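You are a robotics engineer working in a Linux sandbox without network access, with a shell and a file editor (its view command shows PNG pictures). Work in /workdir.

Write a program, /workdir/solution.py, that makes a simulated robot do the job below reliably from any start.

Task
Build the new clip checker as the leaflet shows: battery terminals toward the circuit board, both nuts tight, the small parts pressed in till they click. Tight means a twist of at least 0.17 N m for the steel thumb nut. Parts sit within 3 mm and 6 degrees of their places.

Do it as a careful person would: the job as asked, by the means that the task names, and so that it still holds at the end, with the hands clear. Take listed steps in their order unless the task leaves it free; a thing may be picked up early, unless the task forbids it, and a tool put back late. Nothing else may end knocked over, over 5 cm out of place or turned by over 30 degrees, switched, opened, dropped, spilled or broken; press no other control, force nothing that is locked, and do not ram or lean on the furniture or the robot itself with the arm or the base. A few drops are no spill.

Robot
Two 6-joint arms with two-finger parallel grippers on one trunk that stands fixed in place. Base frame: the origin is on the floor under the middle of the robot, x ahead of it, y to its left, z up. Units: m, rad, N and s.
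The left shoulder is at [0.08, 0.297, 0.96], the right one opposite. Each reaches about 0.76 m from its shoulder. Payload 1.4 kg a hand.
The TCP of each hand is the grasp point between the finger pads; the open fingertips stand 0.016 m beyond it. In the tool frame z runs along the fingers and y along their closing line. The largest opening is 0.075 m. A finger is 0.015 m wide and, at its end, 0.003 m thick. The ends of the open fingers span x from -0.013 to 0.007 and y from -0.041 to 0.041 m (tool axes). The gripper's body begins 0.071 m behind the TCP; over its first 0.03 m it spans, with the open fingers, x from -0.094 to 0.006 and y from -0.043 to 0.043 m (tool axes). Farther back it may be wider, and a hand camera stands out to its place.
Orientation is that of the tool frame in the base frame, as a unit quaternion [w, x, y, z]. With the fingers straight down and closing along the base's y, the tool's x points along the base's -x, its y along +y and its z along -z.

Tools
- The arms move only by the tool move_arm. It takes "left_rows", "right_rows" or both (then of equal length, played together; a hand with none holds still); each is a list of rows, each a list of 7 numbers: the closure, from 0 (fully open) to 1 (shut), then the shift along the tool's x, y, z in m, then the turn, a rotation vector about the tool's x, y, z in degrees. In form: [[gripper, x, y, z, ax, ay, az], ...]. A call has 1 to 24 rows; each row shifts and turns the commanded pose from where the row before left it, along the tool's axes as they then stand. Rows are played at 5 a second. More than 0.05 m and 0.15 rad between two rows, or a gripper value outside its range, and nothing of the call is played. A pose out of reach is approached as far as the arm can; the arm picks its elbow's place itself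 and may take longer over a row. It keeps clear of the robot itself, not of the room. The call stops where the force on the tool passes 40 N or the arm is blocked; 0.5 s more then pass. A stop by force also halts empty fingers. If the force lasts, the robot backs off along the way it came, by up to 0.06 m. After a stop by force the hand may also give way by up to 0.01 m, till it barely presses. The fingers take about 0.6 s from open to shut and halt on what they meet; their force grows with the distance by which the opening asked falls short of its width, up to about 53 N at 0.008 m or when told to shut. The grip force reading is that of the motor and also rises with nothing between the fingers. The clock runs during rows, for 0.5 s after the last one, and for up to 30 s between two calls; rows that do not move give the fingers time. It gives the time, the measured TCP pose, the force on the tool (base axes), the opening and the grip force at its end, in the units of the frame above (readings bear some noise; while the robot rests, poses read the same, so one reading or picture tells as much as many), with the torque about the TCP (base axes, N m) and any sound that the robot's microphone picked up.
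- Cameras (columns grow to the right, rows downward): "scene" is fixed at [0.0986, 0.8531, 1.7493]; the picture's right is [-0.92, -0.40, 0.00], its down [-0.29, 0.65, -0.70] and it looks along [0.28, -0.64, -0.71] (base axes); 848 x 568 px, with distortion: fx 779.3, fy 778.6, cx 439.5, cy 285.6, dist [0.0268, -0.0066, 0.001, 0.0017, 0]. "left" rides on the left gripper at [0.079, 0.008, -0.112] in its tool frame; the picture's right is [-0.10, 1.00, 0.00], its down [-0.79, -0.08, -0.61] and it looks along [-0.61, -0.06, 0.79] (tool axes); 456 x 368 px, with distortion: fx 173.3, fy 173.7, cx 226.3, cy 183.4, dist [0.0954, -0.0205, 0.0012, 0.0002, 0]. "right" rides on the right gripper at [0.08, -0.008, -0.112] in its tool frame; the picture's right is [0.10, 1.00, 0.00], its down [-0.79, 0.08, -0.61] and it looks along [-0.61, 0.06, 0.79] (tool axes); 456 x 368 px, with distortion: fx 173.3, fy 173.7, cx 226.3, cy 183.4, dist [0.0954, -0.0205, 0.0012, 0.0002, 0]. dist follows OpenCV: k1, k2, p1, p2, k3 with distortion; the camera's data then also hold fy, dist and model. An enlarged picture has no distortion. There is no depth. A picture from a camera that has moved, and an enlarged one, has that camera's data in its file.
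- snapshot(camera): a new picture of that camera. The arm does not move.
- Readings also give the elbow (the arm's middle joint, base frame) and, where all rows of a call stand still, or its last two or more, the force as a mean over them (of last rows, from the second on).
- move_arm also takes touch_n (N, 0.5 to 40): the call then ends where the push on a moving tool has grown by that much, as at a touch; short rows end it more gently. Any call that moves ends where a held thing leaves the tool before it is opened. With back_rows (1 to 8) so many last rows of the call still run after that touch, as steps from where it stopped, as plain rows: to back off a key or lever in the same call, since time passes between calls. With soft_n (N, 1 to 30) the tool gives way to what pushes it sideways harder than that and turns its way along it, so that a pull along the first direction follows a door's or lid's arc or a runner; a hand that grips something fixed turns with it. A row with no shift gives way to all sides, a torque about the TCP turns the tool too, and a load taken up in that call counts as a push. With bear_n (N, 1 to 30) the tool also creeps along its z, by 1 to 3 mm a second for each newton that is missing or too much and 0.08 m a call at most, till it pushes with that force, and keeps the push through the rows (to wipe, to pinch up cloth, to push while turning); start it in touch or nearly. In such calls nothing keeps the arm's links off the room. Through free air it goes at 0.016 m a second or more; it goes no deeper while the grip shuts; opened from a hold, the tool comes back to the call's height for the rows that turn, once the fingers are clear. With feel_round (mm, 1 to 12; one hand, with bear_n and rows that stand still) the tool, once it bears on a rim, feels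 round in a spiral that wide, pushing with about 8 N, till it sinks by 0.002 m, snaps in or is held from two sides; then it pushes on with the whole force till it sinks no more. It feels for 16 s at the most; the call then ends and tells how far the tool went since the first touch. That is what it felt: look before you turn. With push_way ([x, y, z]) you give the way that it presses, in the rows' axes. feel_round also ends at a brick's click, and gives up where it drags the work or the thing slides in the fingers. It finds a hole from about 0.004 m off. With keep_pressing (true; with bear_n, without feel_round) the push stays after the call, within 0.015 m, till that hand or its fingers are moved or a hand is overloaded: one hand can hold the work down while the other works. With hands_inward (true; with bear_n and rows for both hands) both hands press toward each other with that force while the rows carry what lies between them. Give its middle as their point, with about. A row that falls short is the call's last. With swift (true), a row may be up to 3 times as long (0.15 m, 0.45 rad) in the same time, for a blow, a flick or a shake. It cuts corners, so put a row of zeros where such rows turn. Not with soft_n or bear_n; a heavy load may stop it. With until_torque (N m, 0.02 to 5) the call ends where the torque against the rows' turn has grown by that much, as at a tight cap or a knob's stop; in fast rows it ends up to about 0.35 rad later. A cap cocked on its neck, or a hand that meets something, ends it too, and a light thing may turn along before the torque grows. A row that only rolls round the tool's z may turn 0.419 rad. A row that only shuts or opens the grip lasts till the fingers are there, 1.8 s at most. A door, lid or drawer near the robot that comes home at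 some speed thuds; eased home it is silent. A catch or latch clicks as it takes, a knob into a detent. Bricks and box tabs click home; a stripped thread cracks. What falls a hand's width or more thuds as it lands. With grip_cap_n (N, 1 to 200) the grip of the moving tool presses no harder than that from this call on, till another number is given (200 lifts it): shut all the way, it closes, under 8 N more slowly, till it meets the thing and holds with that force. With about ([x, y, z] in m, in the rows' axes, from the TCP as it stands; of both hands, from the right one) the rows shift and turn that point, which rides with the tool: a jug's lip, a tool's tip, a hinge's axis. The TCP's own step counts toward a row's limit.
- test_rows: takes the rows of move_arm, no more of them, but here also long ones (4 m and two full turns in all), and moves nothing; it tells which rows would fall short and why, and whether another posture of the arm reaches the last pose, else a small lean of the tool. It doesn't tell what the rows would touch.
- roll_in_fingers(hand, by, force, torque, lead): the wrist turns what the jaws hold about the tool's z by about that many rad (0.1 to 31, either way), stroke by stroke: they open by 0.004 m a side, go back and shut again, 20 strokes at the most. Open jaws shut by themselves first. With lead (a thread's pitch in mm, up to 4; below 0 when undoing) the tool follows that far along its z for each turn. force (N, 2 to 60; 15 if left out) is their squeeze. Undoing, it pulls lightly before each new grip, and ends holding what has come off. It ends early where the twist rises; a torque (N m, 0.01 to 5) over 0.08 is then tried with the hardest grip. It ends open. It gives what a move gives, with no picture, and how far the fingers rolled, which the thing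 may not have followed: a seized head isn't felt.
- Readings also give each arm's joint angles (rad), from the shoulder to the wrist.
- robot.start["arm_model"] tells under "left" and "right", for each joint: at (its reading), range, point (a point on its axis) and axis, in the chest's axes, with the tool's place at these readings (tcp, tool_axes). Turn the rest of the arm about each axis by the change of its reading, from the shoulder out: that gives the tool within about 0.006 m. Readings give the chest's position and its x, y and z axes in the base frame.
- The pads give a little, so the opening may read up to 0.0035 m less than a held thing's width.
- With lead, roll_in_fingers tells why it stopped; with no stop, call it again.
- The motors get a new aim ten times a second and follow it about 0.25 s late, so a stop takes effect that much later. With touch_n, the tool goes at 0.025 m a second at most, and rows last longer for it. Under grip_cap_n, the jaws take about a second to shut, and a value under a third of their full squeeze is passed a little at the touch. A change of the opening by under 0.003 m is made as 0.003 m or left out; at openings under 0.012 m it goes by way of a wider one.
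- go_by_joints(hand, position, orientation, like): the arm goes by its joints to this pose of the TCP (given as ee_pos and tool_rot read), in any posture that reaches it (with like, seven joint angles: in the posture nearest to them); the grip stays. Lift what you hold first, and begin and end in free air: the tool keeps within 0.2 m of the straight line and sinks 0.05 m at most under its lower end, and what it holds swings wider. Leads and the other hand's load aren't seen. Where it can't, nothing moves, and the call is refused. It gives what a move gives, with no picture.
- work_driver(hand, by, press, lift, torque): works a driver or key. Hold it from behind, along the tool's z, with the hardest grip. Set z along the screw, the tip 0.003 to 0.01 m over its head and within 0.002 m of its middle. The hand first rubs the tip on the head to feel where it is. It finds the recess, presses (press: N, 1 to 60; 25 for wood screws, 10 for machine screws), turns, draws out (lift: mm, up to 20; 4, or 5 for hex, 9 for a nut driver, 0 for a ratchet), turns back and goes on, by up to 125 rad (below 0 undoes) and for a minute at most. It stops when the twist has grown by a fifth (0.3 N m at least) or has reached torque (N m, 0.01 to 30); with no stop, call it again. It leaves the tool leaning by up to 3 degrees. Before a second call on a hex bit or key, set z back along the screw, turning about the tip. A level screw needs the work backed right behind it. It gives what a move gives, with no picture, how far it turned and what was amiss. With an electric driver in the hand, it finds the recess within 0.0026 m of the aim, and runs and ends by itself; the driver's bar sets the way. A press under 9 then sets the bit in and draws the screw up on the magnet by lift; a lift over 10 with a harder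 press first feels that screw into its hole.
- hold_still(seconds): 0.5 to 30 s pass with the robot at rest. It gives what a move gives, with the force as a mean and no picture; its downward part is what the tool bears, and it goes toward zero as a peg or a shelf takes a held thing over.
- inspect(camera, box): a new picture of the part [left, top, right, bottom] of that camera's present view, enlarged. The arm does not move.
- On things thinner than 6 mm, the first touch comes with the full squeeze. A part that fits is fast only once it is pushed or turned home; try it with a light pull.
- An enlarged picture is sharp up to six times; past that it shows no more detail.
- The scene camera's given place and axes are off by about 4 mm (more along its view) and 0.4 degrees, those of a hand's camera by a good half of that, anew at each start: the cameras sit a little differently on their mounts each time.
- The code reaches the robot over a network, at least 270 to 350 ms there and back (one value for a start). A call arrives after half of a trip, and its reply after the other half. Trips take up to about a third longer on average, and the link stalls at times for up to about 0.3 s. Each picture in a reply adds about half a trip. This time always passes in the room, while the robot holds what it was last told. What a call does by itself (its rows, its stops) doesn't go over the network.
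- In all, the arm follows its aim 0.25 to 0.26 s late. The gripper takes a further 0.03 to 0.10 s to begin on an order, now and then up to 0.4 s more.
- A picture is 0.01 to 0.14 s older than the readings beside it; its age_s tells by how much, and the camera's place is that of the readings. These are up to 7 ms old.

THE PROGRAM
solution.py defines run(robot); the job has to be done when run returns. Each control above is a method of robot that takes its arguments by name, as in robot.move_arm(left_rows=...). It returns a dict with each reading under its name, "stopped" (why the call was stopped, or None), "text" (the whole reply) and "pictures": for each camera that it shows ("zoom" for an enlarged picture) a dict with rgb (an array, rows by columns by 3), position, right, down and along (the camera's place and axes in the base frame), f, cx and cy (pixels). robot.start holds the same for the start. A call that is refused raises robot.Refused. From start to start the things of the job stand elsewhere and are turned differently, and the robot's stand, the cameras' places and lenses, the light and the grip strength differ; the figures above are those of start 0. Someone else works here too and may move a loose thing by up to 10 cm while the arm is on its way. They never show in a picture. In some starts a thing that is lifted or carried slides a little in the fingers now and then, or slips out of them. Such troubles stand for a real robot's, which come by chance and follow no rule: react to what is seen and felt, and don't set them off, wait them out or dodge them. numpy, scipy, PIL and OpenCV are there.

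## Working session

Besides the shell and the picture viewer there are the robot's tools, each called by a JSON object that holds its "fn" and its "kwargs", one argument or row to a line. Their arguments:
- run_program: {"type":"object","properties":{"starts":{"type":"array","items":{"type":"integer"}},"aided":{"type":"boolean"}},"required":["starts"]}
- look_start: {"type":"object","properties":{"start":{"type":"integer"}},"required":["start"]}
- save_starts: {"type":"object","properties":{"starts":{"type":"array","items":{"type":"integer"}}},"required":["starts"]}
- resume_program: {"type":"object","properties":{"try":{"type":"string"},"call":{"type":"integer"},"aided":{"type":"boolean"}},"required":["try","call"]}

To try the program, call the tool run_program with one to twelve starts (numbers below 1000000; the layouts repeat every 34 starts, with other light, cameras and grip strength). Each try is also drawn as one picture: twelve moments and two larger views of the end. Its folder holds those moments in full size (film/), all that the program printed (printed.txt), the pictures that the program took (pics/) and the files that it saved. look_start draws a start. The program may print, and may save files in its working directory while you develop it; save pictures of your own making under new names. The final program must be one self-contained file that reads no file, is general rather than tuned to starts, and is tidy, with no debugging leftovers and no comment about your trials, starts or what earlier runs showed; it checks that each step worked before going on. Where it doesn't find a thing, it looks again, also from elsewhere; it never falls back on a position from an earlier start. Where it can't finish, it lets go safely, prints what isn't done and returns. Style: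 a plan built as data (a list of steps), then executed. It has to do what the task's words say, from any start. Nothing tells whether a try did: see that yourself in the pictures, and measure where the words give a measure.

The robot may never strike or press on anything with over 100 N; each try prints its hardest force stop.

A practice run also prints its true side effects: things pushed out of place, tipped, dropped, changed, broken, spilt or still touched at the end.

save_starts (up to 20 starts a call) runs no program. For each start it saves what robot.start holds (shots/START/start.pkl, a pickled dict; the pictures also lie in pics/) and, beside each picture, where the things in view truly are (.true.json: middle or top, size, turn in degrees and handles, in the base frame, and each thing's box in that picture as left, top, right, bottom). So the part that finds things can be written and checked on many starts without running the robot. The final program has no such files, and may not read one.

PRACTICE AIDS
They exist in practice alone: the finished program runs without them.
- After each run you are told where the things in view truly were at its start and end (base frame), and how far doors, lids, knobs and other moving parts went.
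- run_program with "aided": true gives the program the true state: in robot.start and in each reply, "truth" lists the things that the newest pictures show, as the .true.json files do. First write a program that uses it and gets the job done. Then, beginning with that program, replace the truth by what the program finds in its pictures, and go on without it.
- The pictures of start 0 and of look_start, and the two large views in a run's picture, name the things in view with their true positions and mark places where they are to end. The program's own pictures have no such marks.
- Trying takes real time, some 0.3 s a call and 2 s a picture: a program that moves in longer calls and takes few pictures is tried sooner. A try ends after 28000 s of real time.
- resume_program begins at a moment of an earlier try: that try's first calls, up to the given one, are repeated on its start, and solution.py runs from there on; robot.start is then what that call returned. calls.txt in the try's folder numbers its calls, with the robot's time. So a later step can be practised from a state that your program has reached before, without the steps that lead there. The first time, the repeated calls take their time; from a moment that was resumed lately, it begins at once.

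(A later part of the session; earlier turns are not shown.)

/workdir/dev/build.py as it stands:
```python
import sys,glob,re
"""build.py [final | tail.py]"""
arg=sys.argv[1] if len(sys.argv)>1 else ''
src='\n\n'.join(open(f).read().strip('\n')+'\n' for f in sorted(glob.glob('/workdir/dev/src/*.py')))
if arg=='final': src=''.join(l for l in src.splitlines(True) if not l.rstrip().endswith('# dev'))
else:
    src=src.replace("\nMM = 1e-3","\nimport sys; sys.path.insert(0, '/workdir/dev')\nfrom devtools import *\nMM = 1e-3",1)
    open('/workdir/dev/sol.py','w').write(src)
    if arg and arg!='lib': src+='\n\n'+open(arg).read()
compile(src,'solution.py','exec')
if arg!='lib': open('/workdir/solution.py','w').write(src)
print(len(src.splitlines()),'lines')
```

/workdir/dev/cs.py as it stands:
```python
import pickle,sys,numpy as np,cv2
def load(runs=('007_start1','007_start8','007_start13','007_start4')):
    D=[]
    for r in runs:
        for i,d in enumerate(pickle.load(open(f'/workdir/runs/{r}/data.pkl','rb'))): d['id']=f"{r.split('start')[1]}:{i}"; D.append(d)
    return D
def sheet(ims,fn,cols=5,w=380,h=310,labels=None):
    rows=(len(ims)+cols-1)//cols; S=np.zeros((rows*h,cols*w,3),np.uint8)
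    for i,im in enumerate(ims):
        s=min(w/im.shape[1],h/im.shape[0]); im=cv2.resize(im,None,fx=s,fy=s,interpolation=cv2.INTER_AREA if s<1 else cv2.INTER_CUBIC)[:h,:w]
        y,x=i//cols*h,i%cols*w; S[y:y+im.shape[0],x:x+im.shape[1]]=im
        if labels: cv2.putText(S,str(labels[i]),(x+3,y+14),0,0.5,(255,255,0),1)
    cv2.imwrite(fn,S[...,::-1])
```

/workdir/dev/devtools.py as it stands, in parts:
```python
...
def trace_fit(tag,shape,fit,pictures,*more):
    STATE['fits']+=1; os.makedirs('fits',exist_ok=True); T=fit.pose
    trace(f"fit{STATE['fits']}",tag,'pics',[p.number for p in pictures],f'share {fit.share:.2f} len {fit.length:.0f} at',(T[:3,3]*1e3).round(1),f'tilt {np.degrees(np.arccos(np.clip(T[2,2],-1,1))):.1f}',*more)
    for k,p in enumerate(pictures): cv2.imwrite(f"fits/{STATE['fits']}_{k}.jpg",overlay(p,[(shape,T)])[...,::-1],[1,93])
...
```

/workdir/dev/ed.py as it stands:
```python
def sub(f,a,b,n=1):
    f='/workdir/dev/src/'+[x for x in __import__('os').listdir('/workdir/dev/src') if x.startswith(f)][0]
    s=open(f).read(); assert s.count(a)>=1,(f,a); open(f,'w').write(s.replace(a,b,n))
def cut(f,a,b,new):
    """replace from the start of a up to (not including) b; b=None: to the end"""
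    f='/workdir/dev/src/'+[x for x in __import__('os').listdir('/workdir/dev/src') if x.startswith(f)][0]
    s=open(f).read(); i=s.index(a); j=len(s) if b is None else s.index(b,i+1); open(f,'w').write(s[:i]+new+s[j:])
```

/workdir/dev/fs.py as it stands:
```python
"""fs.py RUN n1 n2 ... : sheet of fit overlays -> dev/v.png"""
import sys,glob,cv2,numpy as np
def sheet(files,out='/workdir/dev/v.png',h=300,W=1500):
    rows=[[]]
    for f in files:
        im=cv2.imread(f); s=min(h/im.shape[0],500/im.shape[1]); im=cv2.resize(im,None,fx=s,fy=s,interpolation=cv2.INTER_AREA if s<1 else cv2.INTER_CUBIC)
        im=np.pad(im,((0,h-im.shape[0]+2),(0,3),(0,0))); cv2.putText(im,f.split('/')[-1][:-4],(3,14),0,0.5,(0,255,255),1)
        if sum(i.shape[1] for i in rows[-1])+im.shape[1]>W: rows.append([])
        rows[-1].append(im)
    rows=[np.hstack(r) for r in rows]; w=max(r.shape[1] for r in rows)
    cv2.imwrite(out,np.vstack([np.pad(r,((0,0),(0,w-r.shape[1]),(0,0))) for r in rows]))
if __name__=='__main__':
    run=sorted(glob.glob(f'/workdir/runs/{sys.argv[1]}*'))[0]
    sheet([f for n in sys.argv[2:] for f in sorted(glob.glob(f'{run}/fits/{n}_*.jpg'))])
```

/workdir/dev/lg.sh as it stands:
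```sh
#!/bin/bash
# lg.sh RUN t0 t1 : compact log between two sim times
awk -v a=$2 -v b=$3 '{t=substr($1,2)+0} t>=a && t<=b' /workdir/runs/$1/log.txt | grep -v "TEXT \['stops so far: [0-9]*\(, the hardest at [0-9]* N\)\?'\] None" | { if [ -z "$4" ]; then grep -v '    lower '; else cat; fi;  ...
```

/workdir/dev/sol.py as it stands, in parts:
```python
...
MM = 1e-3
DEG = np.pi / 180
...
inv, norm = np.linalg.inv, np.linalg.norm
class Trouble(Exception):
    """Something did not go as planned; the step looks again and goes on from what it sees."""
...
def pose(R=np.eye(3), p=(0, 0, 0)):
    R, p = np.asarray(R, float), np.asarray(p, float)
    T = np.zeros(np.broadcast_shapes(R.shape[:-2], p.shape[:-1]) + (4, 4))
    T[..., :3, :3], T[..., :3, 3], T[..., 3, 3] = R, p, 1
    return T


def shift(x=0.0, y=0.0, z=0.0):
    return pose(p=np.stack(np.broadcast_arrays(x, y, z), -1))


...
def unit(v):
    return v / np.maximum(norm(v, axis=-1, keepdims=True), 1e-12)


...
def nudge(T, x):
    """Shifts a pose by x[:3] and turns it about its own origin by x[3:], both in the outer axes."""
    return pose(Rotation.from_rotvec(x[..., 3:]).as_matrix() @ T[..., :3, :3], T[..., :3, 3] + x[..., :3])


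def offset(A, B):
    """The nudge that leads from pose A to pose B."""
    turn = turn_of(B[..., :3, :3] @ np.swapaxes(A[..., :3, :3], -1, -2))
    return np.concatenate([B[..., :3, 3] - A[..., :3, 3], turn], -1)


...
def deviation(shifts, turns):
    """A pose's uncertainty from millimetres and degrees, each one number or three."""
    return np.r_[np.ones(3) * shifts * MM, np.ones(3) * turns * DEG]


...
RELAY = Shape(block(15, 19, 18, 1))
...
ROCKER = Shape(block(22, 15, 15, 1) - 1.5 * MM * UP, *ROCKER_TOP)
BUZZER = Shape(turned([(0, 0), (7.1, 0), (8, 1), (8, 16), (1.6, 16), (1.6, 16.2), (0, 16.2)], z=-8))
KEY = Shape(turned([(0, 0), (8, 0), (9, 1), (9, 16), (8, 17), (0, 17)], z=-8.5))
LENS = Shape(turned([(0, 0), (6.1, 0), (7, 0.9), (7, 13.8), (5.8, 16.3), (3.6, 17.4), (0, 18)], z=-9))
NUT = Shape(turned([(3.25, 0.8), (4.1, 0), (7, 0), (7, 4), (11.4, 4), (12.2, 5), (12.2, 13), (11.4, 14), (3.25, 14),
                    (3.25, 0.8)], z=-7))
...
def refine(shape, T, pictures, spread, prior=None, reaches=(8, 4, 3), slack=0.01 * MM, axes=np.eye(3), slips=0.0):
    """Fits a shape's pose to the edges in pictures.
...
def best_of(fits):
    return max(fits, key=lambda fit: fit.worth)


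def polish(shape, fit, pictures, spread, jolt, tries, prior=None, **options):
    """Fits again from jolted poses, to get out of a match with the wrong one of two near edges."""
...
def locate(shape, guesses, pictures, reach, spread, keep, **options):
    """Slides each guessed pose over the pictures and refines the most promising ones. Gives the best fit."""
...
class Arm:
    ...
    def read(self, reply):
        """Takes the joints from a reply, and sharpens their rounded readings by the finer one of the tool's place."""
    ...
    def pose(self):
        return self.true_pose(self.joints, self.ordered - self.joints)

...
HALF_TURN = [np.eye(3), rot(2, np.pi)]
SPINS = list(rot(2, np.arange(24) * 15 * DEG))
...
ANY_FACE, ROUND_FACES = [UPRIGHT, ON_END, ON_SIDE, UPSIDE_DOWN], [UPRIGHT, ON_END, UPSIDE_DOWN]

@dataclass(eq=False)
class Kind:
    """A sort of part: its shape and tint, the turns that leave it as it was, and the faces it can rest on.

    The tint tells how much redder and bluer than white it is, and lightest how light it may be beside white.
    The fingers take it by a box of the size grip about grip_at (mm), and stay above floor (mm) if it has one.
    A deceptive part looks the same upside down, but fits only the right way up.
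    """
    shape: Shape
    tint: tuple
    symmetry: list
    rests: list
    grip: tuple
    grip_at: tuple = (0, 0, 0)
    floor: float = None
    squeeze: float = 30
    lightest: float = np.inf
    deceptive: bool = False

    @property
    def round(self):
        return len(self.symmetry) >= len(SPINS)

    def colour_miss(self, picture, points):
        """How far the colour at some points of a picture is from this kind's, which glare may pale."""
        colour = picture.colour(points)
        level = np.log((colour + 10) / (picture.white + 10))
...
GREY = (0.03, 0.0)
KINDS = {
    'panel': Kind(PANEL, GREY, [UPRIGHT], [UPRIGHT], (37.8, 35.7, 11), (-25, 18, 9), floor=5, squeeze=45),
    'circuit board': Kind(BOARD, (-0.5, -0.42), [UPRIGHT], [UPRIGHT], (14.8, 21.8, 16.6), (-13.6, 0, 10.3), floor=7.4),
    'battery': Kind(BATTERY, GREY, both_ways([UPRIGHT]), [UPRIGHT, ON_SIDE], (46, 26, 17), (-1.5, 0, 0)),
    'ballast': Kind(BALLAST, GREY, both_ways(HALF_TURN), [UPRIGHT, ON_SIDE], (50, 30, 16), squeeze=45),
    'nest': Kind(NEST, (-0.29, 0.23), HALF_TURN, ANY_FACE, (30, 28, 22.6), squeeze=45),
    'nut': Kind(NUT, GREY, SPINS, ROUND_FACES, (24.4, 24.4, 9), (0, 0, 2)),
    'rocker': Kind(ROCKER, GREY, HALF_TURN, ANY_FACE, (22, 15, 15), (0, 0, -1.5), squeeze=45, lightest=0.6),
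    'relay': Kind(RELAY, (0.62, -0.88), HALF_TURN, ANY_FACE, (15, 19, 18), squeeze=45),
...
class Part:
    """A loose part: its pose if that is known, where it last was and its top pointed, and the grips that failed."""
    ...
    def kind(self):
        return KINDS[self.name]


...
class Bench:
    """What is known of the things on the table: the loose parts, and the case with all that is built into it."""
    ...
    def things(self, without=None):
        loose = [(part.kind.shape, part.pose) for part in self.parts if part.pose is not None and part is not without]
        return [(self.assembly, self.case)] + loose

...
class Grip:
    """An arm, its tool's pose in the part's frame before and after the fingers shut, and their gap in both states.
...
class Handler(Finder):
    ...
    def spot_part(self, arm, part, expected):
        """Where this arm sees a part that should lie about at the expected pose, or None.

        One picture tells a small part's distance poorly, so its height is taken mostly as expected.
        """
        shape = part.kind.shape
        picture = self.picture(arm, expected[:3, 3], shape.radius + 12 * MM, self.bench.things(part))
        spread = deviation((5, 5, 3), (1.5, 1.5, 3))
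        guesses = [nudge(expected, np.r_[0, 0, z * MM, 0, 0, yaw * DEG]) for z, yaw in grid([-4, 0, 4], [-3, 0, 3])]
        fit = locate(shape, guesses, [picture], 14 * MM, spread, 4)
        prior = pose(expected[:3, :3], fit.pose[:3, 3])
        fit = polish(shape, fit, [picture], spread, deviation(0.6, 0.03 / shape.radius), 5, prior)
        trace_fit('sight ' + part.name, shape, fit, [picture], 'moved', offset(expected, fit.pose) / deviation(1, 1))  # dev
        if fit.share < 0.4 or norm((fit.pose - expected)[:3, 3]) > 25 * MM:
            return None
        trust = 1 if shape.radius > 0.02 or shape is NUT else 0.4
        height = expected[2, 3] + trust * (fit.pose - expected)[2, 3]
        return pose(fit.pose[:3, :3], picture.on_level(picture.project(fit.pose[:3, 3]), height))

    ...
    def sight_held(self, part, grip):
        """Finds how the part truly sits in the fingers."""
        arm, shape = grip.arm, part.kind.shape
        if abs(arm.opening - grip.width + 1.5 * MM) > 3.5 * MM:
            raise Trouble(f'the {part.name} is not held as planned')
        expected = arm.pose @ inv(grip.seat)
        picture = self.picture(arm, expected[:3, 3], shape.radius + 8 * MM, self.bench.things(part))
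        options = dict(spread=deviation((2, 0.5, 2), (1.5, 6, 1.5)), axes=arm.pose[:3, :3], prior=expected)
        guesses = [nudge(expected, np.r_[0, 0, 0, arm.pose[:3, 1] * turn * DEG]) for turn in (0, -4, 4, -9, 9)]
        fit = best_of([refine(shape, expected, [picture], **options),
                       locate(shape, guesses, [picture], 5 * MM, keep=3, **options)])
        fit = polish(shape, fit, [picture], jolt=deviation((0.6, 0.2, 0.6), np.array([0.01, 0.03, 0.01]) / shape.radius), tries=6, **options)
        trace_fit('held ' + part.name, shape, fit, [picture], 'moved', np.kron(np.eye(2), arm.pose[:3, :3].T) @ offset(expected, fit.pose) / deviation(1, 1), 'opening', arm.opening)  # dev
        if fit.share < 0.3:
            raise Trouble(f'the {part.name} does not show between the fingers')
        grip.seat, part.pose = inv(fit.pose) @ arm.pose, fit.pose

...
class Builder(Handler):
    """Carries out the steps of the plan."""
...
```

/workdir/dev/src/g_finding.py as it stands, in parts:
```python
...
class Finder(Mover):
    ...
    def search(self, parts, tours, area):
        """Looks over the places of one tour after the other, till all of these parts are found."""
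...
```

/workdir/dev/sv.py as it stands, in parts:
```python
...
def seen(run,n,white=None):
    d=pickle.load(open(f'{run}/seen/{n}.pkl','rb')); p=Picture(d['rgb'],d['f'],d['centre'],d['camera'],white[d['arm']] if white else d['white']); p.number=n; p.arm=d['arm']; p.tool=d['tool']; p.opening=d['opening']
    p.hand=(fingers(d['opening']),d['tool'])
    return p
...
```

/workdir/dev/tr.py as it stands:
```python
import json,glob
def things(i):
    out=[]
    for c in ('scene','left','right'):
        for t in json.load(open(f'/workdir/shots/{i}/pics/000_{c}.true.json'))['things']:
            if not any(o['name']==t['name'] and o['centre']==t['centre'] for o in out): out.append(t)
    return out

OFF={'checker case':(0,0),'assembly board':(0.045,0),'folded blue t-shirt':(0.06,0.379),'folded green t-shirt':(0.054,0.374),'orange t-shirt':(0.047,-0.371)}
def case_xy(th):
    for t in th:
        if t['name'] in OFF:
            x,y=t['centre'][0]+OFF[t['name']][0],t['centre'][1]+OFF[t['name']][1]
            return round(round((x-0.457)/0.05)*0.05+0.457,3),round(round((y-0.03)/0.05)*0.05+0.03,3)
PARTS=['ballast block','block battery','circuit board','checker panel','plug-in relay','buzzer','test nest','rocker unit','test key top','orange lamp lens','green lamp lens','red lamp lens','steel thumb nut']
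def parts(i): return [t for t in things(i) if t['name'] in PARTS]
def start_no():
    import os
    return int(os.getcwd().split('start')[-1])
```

```bash
cd /workdir; W=170 dev/lg.sh 033_start16 2286 2440 | grep -v "case \["; echo; W=170 dev/lg.sh 033_start16 3060 3175 | grep -v "case \["; echo; W=170 dev/lg.sh 033_start4 2322 2440 | grep -v "case \["
```

```text
[2286s] STEP 9 rocker cpu 178.202 real 3858.8202
[2286s] ROUTE rocker right cost 16.4168 [3.86 1.89 inf 0. ] direct False lean 23.4593 o31 tip [ 5.66 0. -0.09]
[2306s] TROUBLE go_by_joints was refused: it found no way there; nothing moved
[2315s] lead rocker 0.52 [ 198.54 -229.88 749.69]
[2329s] fit159 rocker [207, 208] share 0.59 len 228 at [ 202.7 -231.6 750.5] tilt 26.4 lead rocker ways [89.76 54.09 35.74 34.38] rivals {}
[2329s] missing []
[2329s] ROUTE rocker right cost 13.864 [5.28 1.25 inf 0. ] direct False lean 17.2918 o31 tip [ 4.18 0. -0.76]
[2353s] fit160 sight rocker [209] share 0.11 len 208 at [ 208.4 -231.6 743.4] tilt 25.7 moved [ 5.7 -0.01 -9.96 -0.41 0.7 3.64]
[2358s] TROUBLE the rocker is not where it was
[2368s] lead rocker 0.51 [ 199.77 -232.03 749.58]
[2378s] fit161 rocker [211, 212] share 0.61 len 227 at [ 202.7 -231.7 751. ] tilt 26.4 lead rocker ways [93.46 55.65 42.05 35.71] rivals {}
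[2378s] missing []
[2378s] ROUTE rocker right cost 16.7998 [8.21 1.25 inf 0. ] direct False lean 17.2523 o31 tip [ 4.18 0. -0.76]
[2400s] fit162 sight rocker [213] share 0.15 len 231 at [ 206. -230.2 744.6] tilt 26.3 moved [ 3.29 1.53 -8.78 -0.87 0.11 1.53]
[2406s] TROUBLE the rocker is not where it was
[2416s] lead rocker 0.58 [ 199.35 -231.26 750.03]
[2428s] fit163 rocker [215, 216] share 0.62 len 228 at [ 202.2 -231.8 750.8] tilt 26.3 lead rocker ways [94.85 45.08 39.46 36.23] rivals {}
[2428s] missing []
[2428s] ROUTE rocker right cost 18.7666 [10.3 0.87 inf 15. ] direct False lean 20.918 o31 tip [-3.95 0. 3.12]

[3068s] at grip: miss [ 0.3 -0.58 -0.49 0.03 -0.01 -0.07] F [ 0.5 -0.2 0.9]
[3070s] shut: opening 12.5 of 14.0 moved [ 0.15 0.53 -0.78 0.07 0.02 0.02] grip force 43.2
[3073s] fit211 held green lens [262] share 0.55 len 59 at [317.6 148.6 790.3] tilt 87.7 moved [ 0.34 0.12 -0.84 -0.08 -0.64 -0.26] o125
[3073s] give False [320. 152. 758.7] tilt 0.0 lean 49.3626 o3 q [ 0.4 0.35 2.9 -0.88 1.31 -0.27]
[3086s] fit212 held green lens [263] share 0.51 len 74 at [316.2 154.7 794.6] tilt 2.6 moved [ 2.56 0.8 -4.26 -0.59 2.49 0.23] o125
[3106s] fit213 sight green lens [264] share 0.54 len 90 at [326.5 144.1 755.1] tilt 1.8 moved [ 4.82 -5.89 -3.6 -1.52 -0.88 1.05]
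[3106s] ROUTE green lens right cost 1.7222 [0.17 1.55 0. 0. ] direct True lean 0.0 o3 tip [ 2.5 0. -2.6]
[3135s] fit214 sight green lens [265] share 0.08 len 63 at [304.8 136.6 765.3] tilt 0.6 moved [-17.23 -12.66 6.59 0.6 -0.06 0.42]
[3140s] TROUBLE the green lens is not where it was
[3174s] lead green lens 0.54 [245.52 199.47 760.14]

[2322s] STEP 9 rocker cpu 187.4036 real 3994.8355
[2322s] ROUTE rocker left cost 15.6081 [1.04 0.48 inf 0. ] direct False lean 19.9979 o31 tip [-5.55 5.21 -1.5 ]
[2359s] fit170 sight rocker [216] share 0.72 len 167 at [533.7 87.8 750. ] tilt 90.0 moved [-0.66 -1.13 -1.01 -0.46 -0.21 -0.22]
[2371s] at grip: miss [-0.87 0.21 0.49 0.08 0.29 -0.01] F [-2.8 1.1 0.4]
[2373s] shut: opening 17.2 of 15.0 moved [-1.23 -0.37 0.54 0.07 0.28 -0.09] grip force 43.9
[2410s] TROUBLE the rocker is not held as planned
[2418s] lead rocker 0.42 [532.34 86.54 750.18]
[2432s] fit171 rocker [218, 219] share 0.68 len 149 at [534.6 89.3 748.1] tilt 90.8 lead rocker ways [71.8 50.09 46.85 40.59] rivals {}
[2432s] missing []
[2432s] ROUTE rocker left cost 15.7649 [0.31 0.32 inf 0. ] direct False lean 19.9987 o31 tip [6.58 0. 0.89]
```

```bash
cd /workdir; python3 dev/fs.py 033_start16 159 160 162 164; W=170 dev/lg.sh 033_start16 2440 2480 | head -5
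```

```text
[2450s] fit164 sight rocker [217] share 0.52 len 235 at [ 202.7 -231.4 751.9] tilt 26.7 moved [ 0.48 0.47 -1.45 0.05 -0.34 -0.13]
[2460s] at grip: miss [-0.45 0.41 0.05 0.1 0.2 -0.09] F [ 0.1 0.9 -1.7]
[2462s] shut: opening 14.3 of 15.0 moved [ 0.26 1.32 -0.12 0.02 -0.07 -0.22] grip force 43.0
[2466s] fit165 held rocker [218] share 0.61 len 180 at [ 200.8 -236.5 786.5] tilt 29.2 moved [ 1.03 0.24 1.8 -0.23 -2.08 -0.96] o14
[2466s] give False [ 336. -192. 758.7] tilt 0.0 lean 42.0853 o31 q [0.15 1.13 1.29 1.42 1.29 0.4 ]
```

View /workdir/dev/v.png

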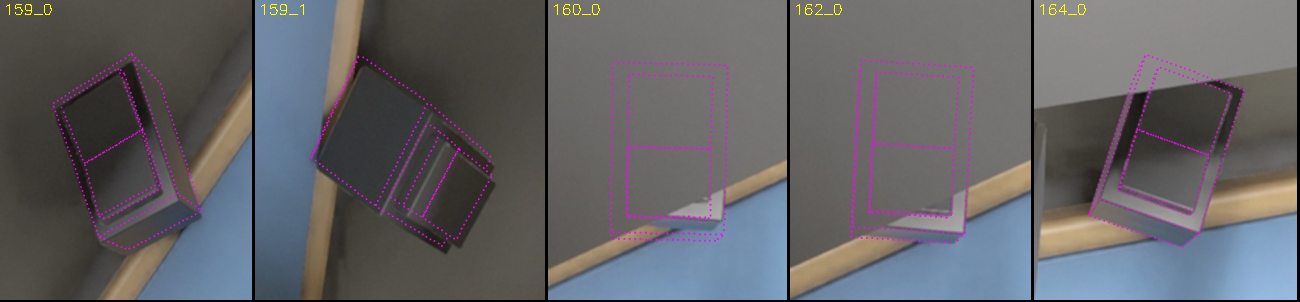

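```bash
cd /workdir/dev; rm -rf src_033; cp -r src src_033; python3 - <<'E'
from ed import *
# plainness
sub('e_','''    A deceptive part looks''','''    plainness tells how well one picture shows its distance and tilt, from 0 to 1.
    A deceptive part looks''')
sub('e_','''    deceptive: bool = False
''','''    plainness: float = 1.0
    deceptive: bool = False
''')
cut('e_',"    'rocker': Kind(","@dataclass(eq=False)\nclass Part","""    'rocker': Kind(ROCKER, GREY, HALF_TURN, ANY_FACE, (22, 15, 15), (0, 0, -1.5), lightest=0.6, plainness=0.4),
    'relay': Kind(RELAY, (0.62, -0.88), HALF_TURN, ANY_FACE, (15, 19, 18), plainness=0.25),
    'key top': Kind(KEY, (-0.46, 0.56), SPINS, ROUND_FACES, (18, 18, 15), plainness=0.6, deceptive=True),
    'buzzer': Kind(BUZZER, GREY, SPINS, ROUND_FACES, (16, 16, 15), (0, 0, 0.5), lightest=0.62, plainness=0.25),
    **{colour + ' lens': Kind(LENS, tint, SPINS, ROUND_FACES, (14, 14, 13), (0, 0, -1.6), plainness=0.1)
       for colour, tint in (('red', (1.2, -0.13)), ('green', (-0.96, -0.63)), ('orange', (0.37, -1.2)))},
}


""")
sub('e_',"squeeze: float = 30","squeeze: float = 45")
sub('e_',", floor=5, squeeze=45)",", floor=5)")
sub('e_',", (50, 30, 16), squeeze=45)",", (50, 30, 16))")
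sub('e_',", (30, 28, 22.6), squeeze=45)",", (30, 28, 22.6))")
sub('e_',"(-13.6, 0, 10.3), floor=7.4)","(-13.6, 0, 10.3),\n                          floor=7.4, squeeze=30)")
sub('e_',"(46, 26, 17), (-1.5, 0, 0))","(46, 26, 17), (-1.5, 0, 0), squeeze=30)")
sub('e_',"(24.4, 24.4, 9), (0, 0, 2))","(24.4, 24.4, 9), (0, 0, 2), squeeze=30)")
sub('i_',"trust = 1 if shape.radius > 0.02 or shape is NUT else 0.4","trust = np.sqrt(part.kind.plainness)")
cut('i_','        if abs(arm.opening - grip.width','''        trace_fit('held''','''        if not -5 * MM < arm.opening - grip.width < 2.7 * MM:
            raise Trouble(f'the {part.name} is not held as planned')
        expected = arm.pose @ inv(grip.seat)
        picture = self.picture(arm, expected[:3, 3], shape.radius + 8 * MM, self.bench.things(part))
        across = arm.pose[:3, 1]
        aside = unit(np.cross(across, (expected - picture.camera)[:3, 3]))
        spread = deviation((2, 0.5, 2 * plainness), np.array([1.5, 6, 1.5]) * plainness)
        options = dict(spread=spread, axes=np.c_[aside, across, np.cross(aside, across)], prior=expected)
        guesses = nudge(expected, np.outer([0, -4, 4, -9, 9], np.r_[0, 0, 0, across * DEG]))
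        fit = best_of([refine(shape, expected, [picture], **options),
                       locate(shape, guesses, [picture], 5 * MM, keep=3, **options)])
        jolt = deviation((0.6, 0.2, 0.6), np.array([0.01, 0.03, 0.01]) / shape.radius)
        fit = polish(shape, fit, [picture], jolt=jolt, tries=6, **options)
''')
sub('i_',"        arm, shape = grip.arm, part.kind.shape\n        if not -5","        arm, shape, plainness = grip.arm, part.kind.shape, part.kind.plainness\n        if not -5")
E
python3 build.py lib; cat > t63.py <<'E'
"""replay the held sightings of upright round parts"""
from sv import *
import re
class A:
    def __init__(s,p): s.p=p; s.opening=p.opening; s.pose=p.tool
    def picture(s,*a): return s.p
F=Builder.__new__(Builder); F.bench=Bench([]); F.bench.case=shift(5,5,0); out=[]
for run in sorted(glob.glob('/workdir/runs/03[23]_start*')):
    seqs=[]
    for l in open(run+'/log.txt'):
        if 'shut:' in l: seqs.append([])
        m=re.search(r'fit(\d+) held (.*) pics \[(\d+)\] share ([\d.]+) len \d+ at \[(.*?)\] tilt ([\d.]+) moved \[(.*)\]',l)
        if m and re.search(sys.argv[1],m.group(2)): seqs[-1].append((m.group(2),int(m.group(3)),float(m.group(4)),np.array(m.group(5).split(),float),float(m.group(6)),np.array(m.group(7).split(),float)))
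    for q in seqs:
        if not q or q[0][4]>20: continue
        part=Part(q[0][0]); p=seen(run,q[0][1]); T=pose(np.eye(3),(q[0][3]-p.tool[:3,:3]@q[0][5][:3])*MM); seat0=inv(T)@p.tool
        g=Grip(None,None,seat0,0,p.opening+.0015,None); new=[]; old=[]; acc=np.zeros(6)
        for name,n,share,at,tilt,mv in q[:4]:
            p=seen(run,n); g.arm=A(p); open('log.txt','w')
            try: F.sight_held(part,g)
            except Trouble as e: print(e)
            d=offset(inv(seat0),inv(g.seat))/deviation(1,1); acc=acc+mv; sh=float(re.search(r'share ([\d.]+)',open('log.txt').read()).group(1))
            new.append((d[:3]@(-.55,0,.835),d[4],sh)); old.append((acc[:3]@(-.55,0,.835),acc[4],share))
        out.append((new[min(2,len(q)-1)],old[min(2,len(q)-1)]))
        if len(sys.argv)>2: print(run[-11:],name,'new',np.array(new).T.round(2).tolist(),'\n      old',np.array(old).T.round(2).tolist())
o=np.array(out); print(len(o),'third sighting: new sd',o[:,0].std(0),'max',abs(o[:,0]).max(0),'share min',o[:,0,2].min(),'mean',o[:,0].mean(0),'| old sd',o[:,1].std(0),'max',abs(o[:,1]).max(0),'mean',o[:,1].mean(0))
E
python3 t63.py lens; python3 t63.py buzzer
```

```text
2116 lines
the red lens does not show between the fingers
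33 third sighting: new sd [0.3  1.75 0.07] max [0.59 4.04 0.62] share min 0.29 mean [-0.08  0.49  0.46] | old sd [3.57 4.19 0.06] max [13.17 11.35  0.62] mean [-1.31 -0.13  0.5 ]
13 third sighting: new sd [1.66 0.54 0.07] max [3.4  0.84 0.68] share min 0.48 mean [-0.09 -0.03  0.57] | old sd [1.76 0.46 0.07] max [3.73 1.18 0.69] mean [-0.2  -0.1   0.57]
```

```bash
cd /workdir; ls dev dev/src; wc -l dev/src/*
```

```text
dev:
__pycache__
build.py
chk.py
cs.py
devtools.py
dv.py
ed.py
exp.py
fs.py
kin.py
leaflet.png
lg.sh
m1.py
m2.py
mkcache.py
mock.py
models.py
mosaic.py
p_a.png
p_b.png
p_c.png
p_d.png
rect.py
sheet.py
sheet0.png
sheet1.png
sheet2.png
sheet3.png
sheet4.png
sol.py
src
src_032
src_033
sv.py
t1.py
t10.py
t11.py
t12.py
t13.py
t14.py
t15.py
t16.py
t17.py
t18.py
t19.py
t2.py
t20.py
t21.py
t22.py
t23.py
t24.py
t25.py
t26.py
t27.py
t28.py
t29.py
t3.py
t30.py
t31.py
t32.py
t33.py
t34.py
t35.py
t36.py
t37.py
t38.py
t39.py
t4.py
t40.py
t41.py
t42.py
t43.py
t5.py
t50.py
t51.py
t52.py
t53.py
t54.py
t55.py
t6.py
t60.py
t61.py
t62.py
t63.py
t7.py
t8.py
t9.py
tr.py
v.png
vis.py
x_build.py
x_feel.py
x_fric.py
x_lim.py
x_nut.py
x_probe.py
x_survey.py
x_swing.py

dev/src:
a_geometry.py
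b_shapes.py
c_pictures.py
d_arm.py
e_bench.py
f_moving.py
g_finding.py
h_grips.py
i_handling.py
j_building.py
k_plan.py
    90 dev/src/a_geometry.py
   133 dev/src/b_shapes.py
   245 dev/src/c_pictures.py
   310 dev/src/d_arm.py
   232 dev/src/e_bench.py
   101 dev/src/f_moving.py
   352 dev/src/g_finding.py
   249 dev/src/h_grips.py
   143 dev/src/i_handling.py
   194 dev/src/j_building.py
    46 dev/src/k_plan.py
  2095 total
```

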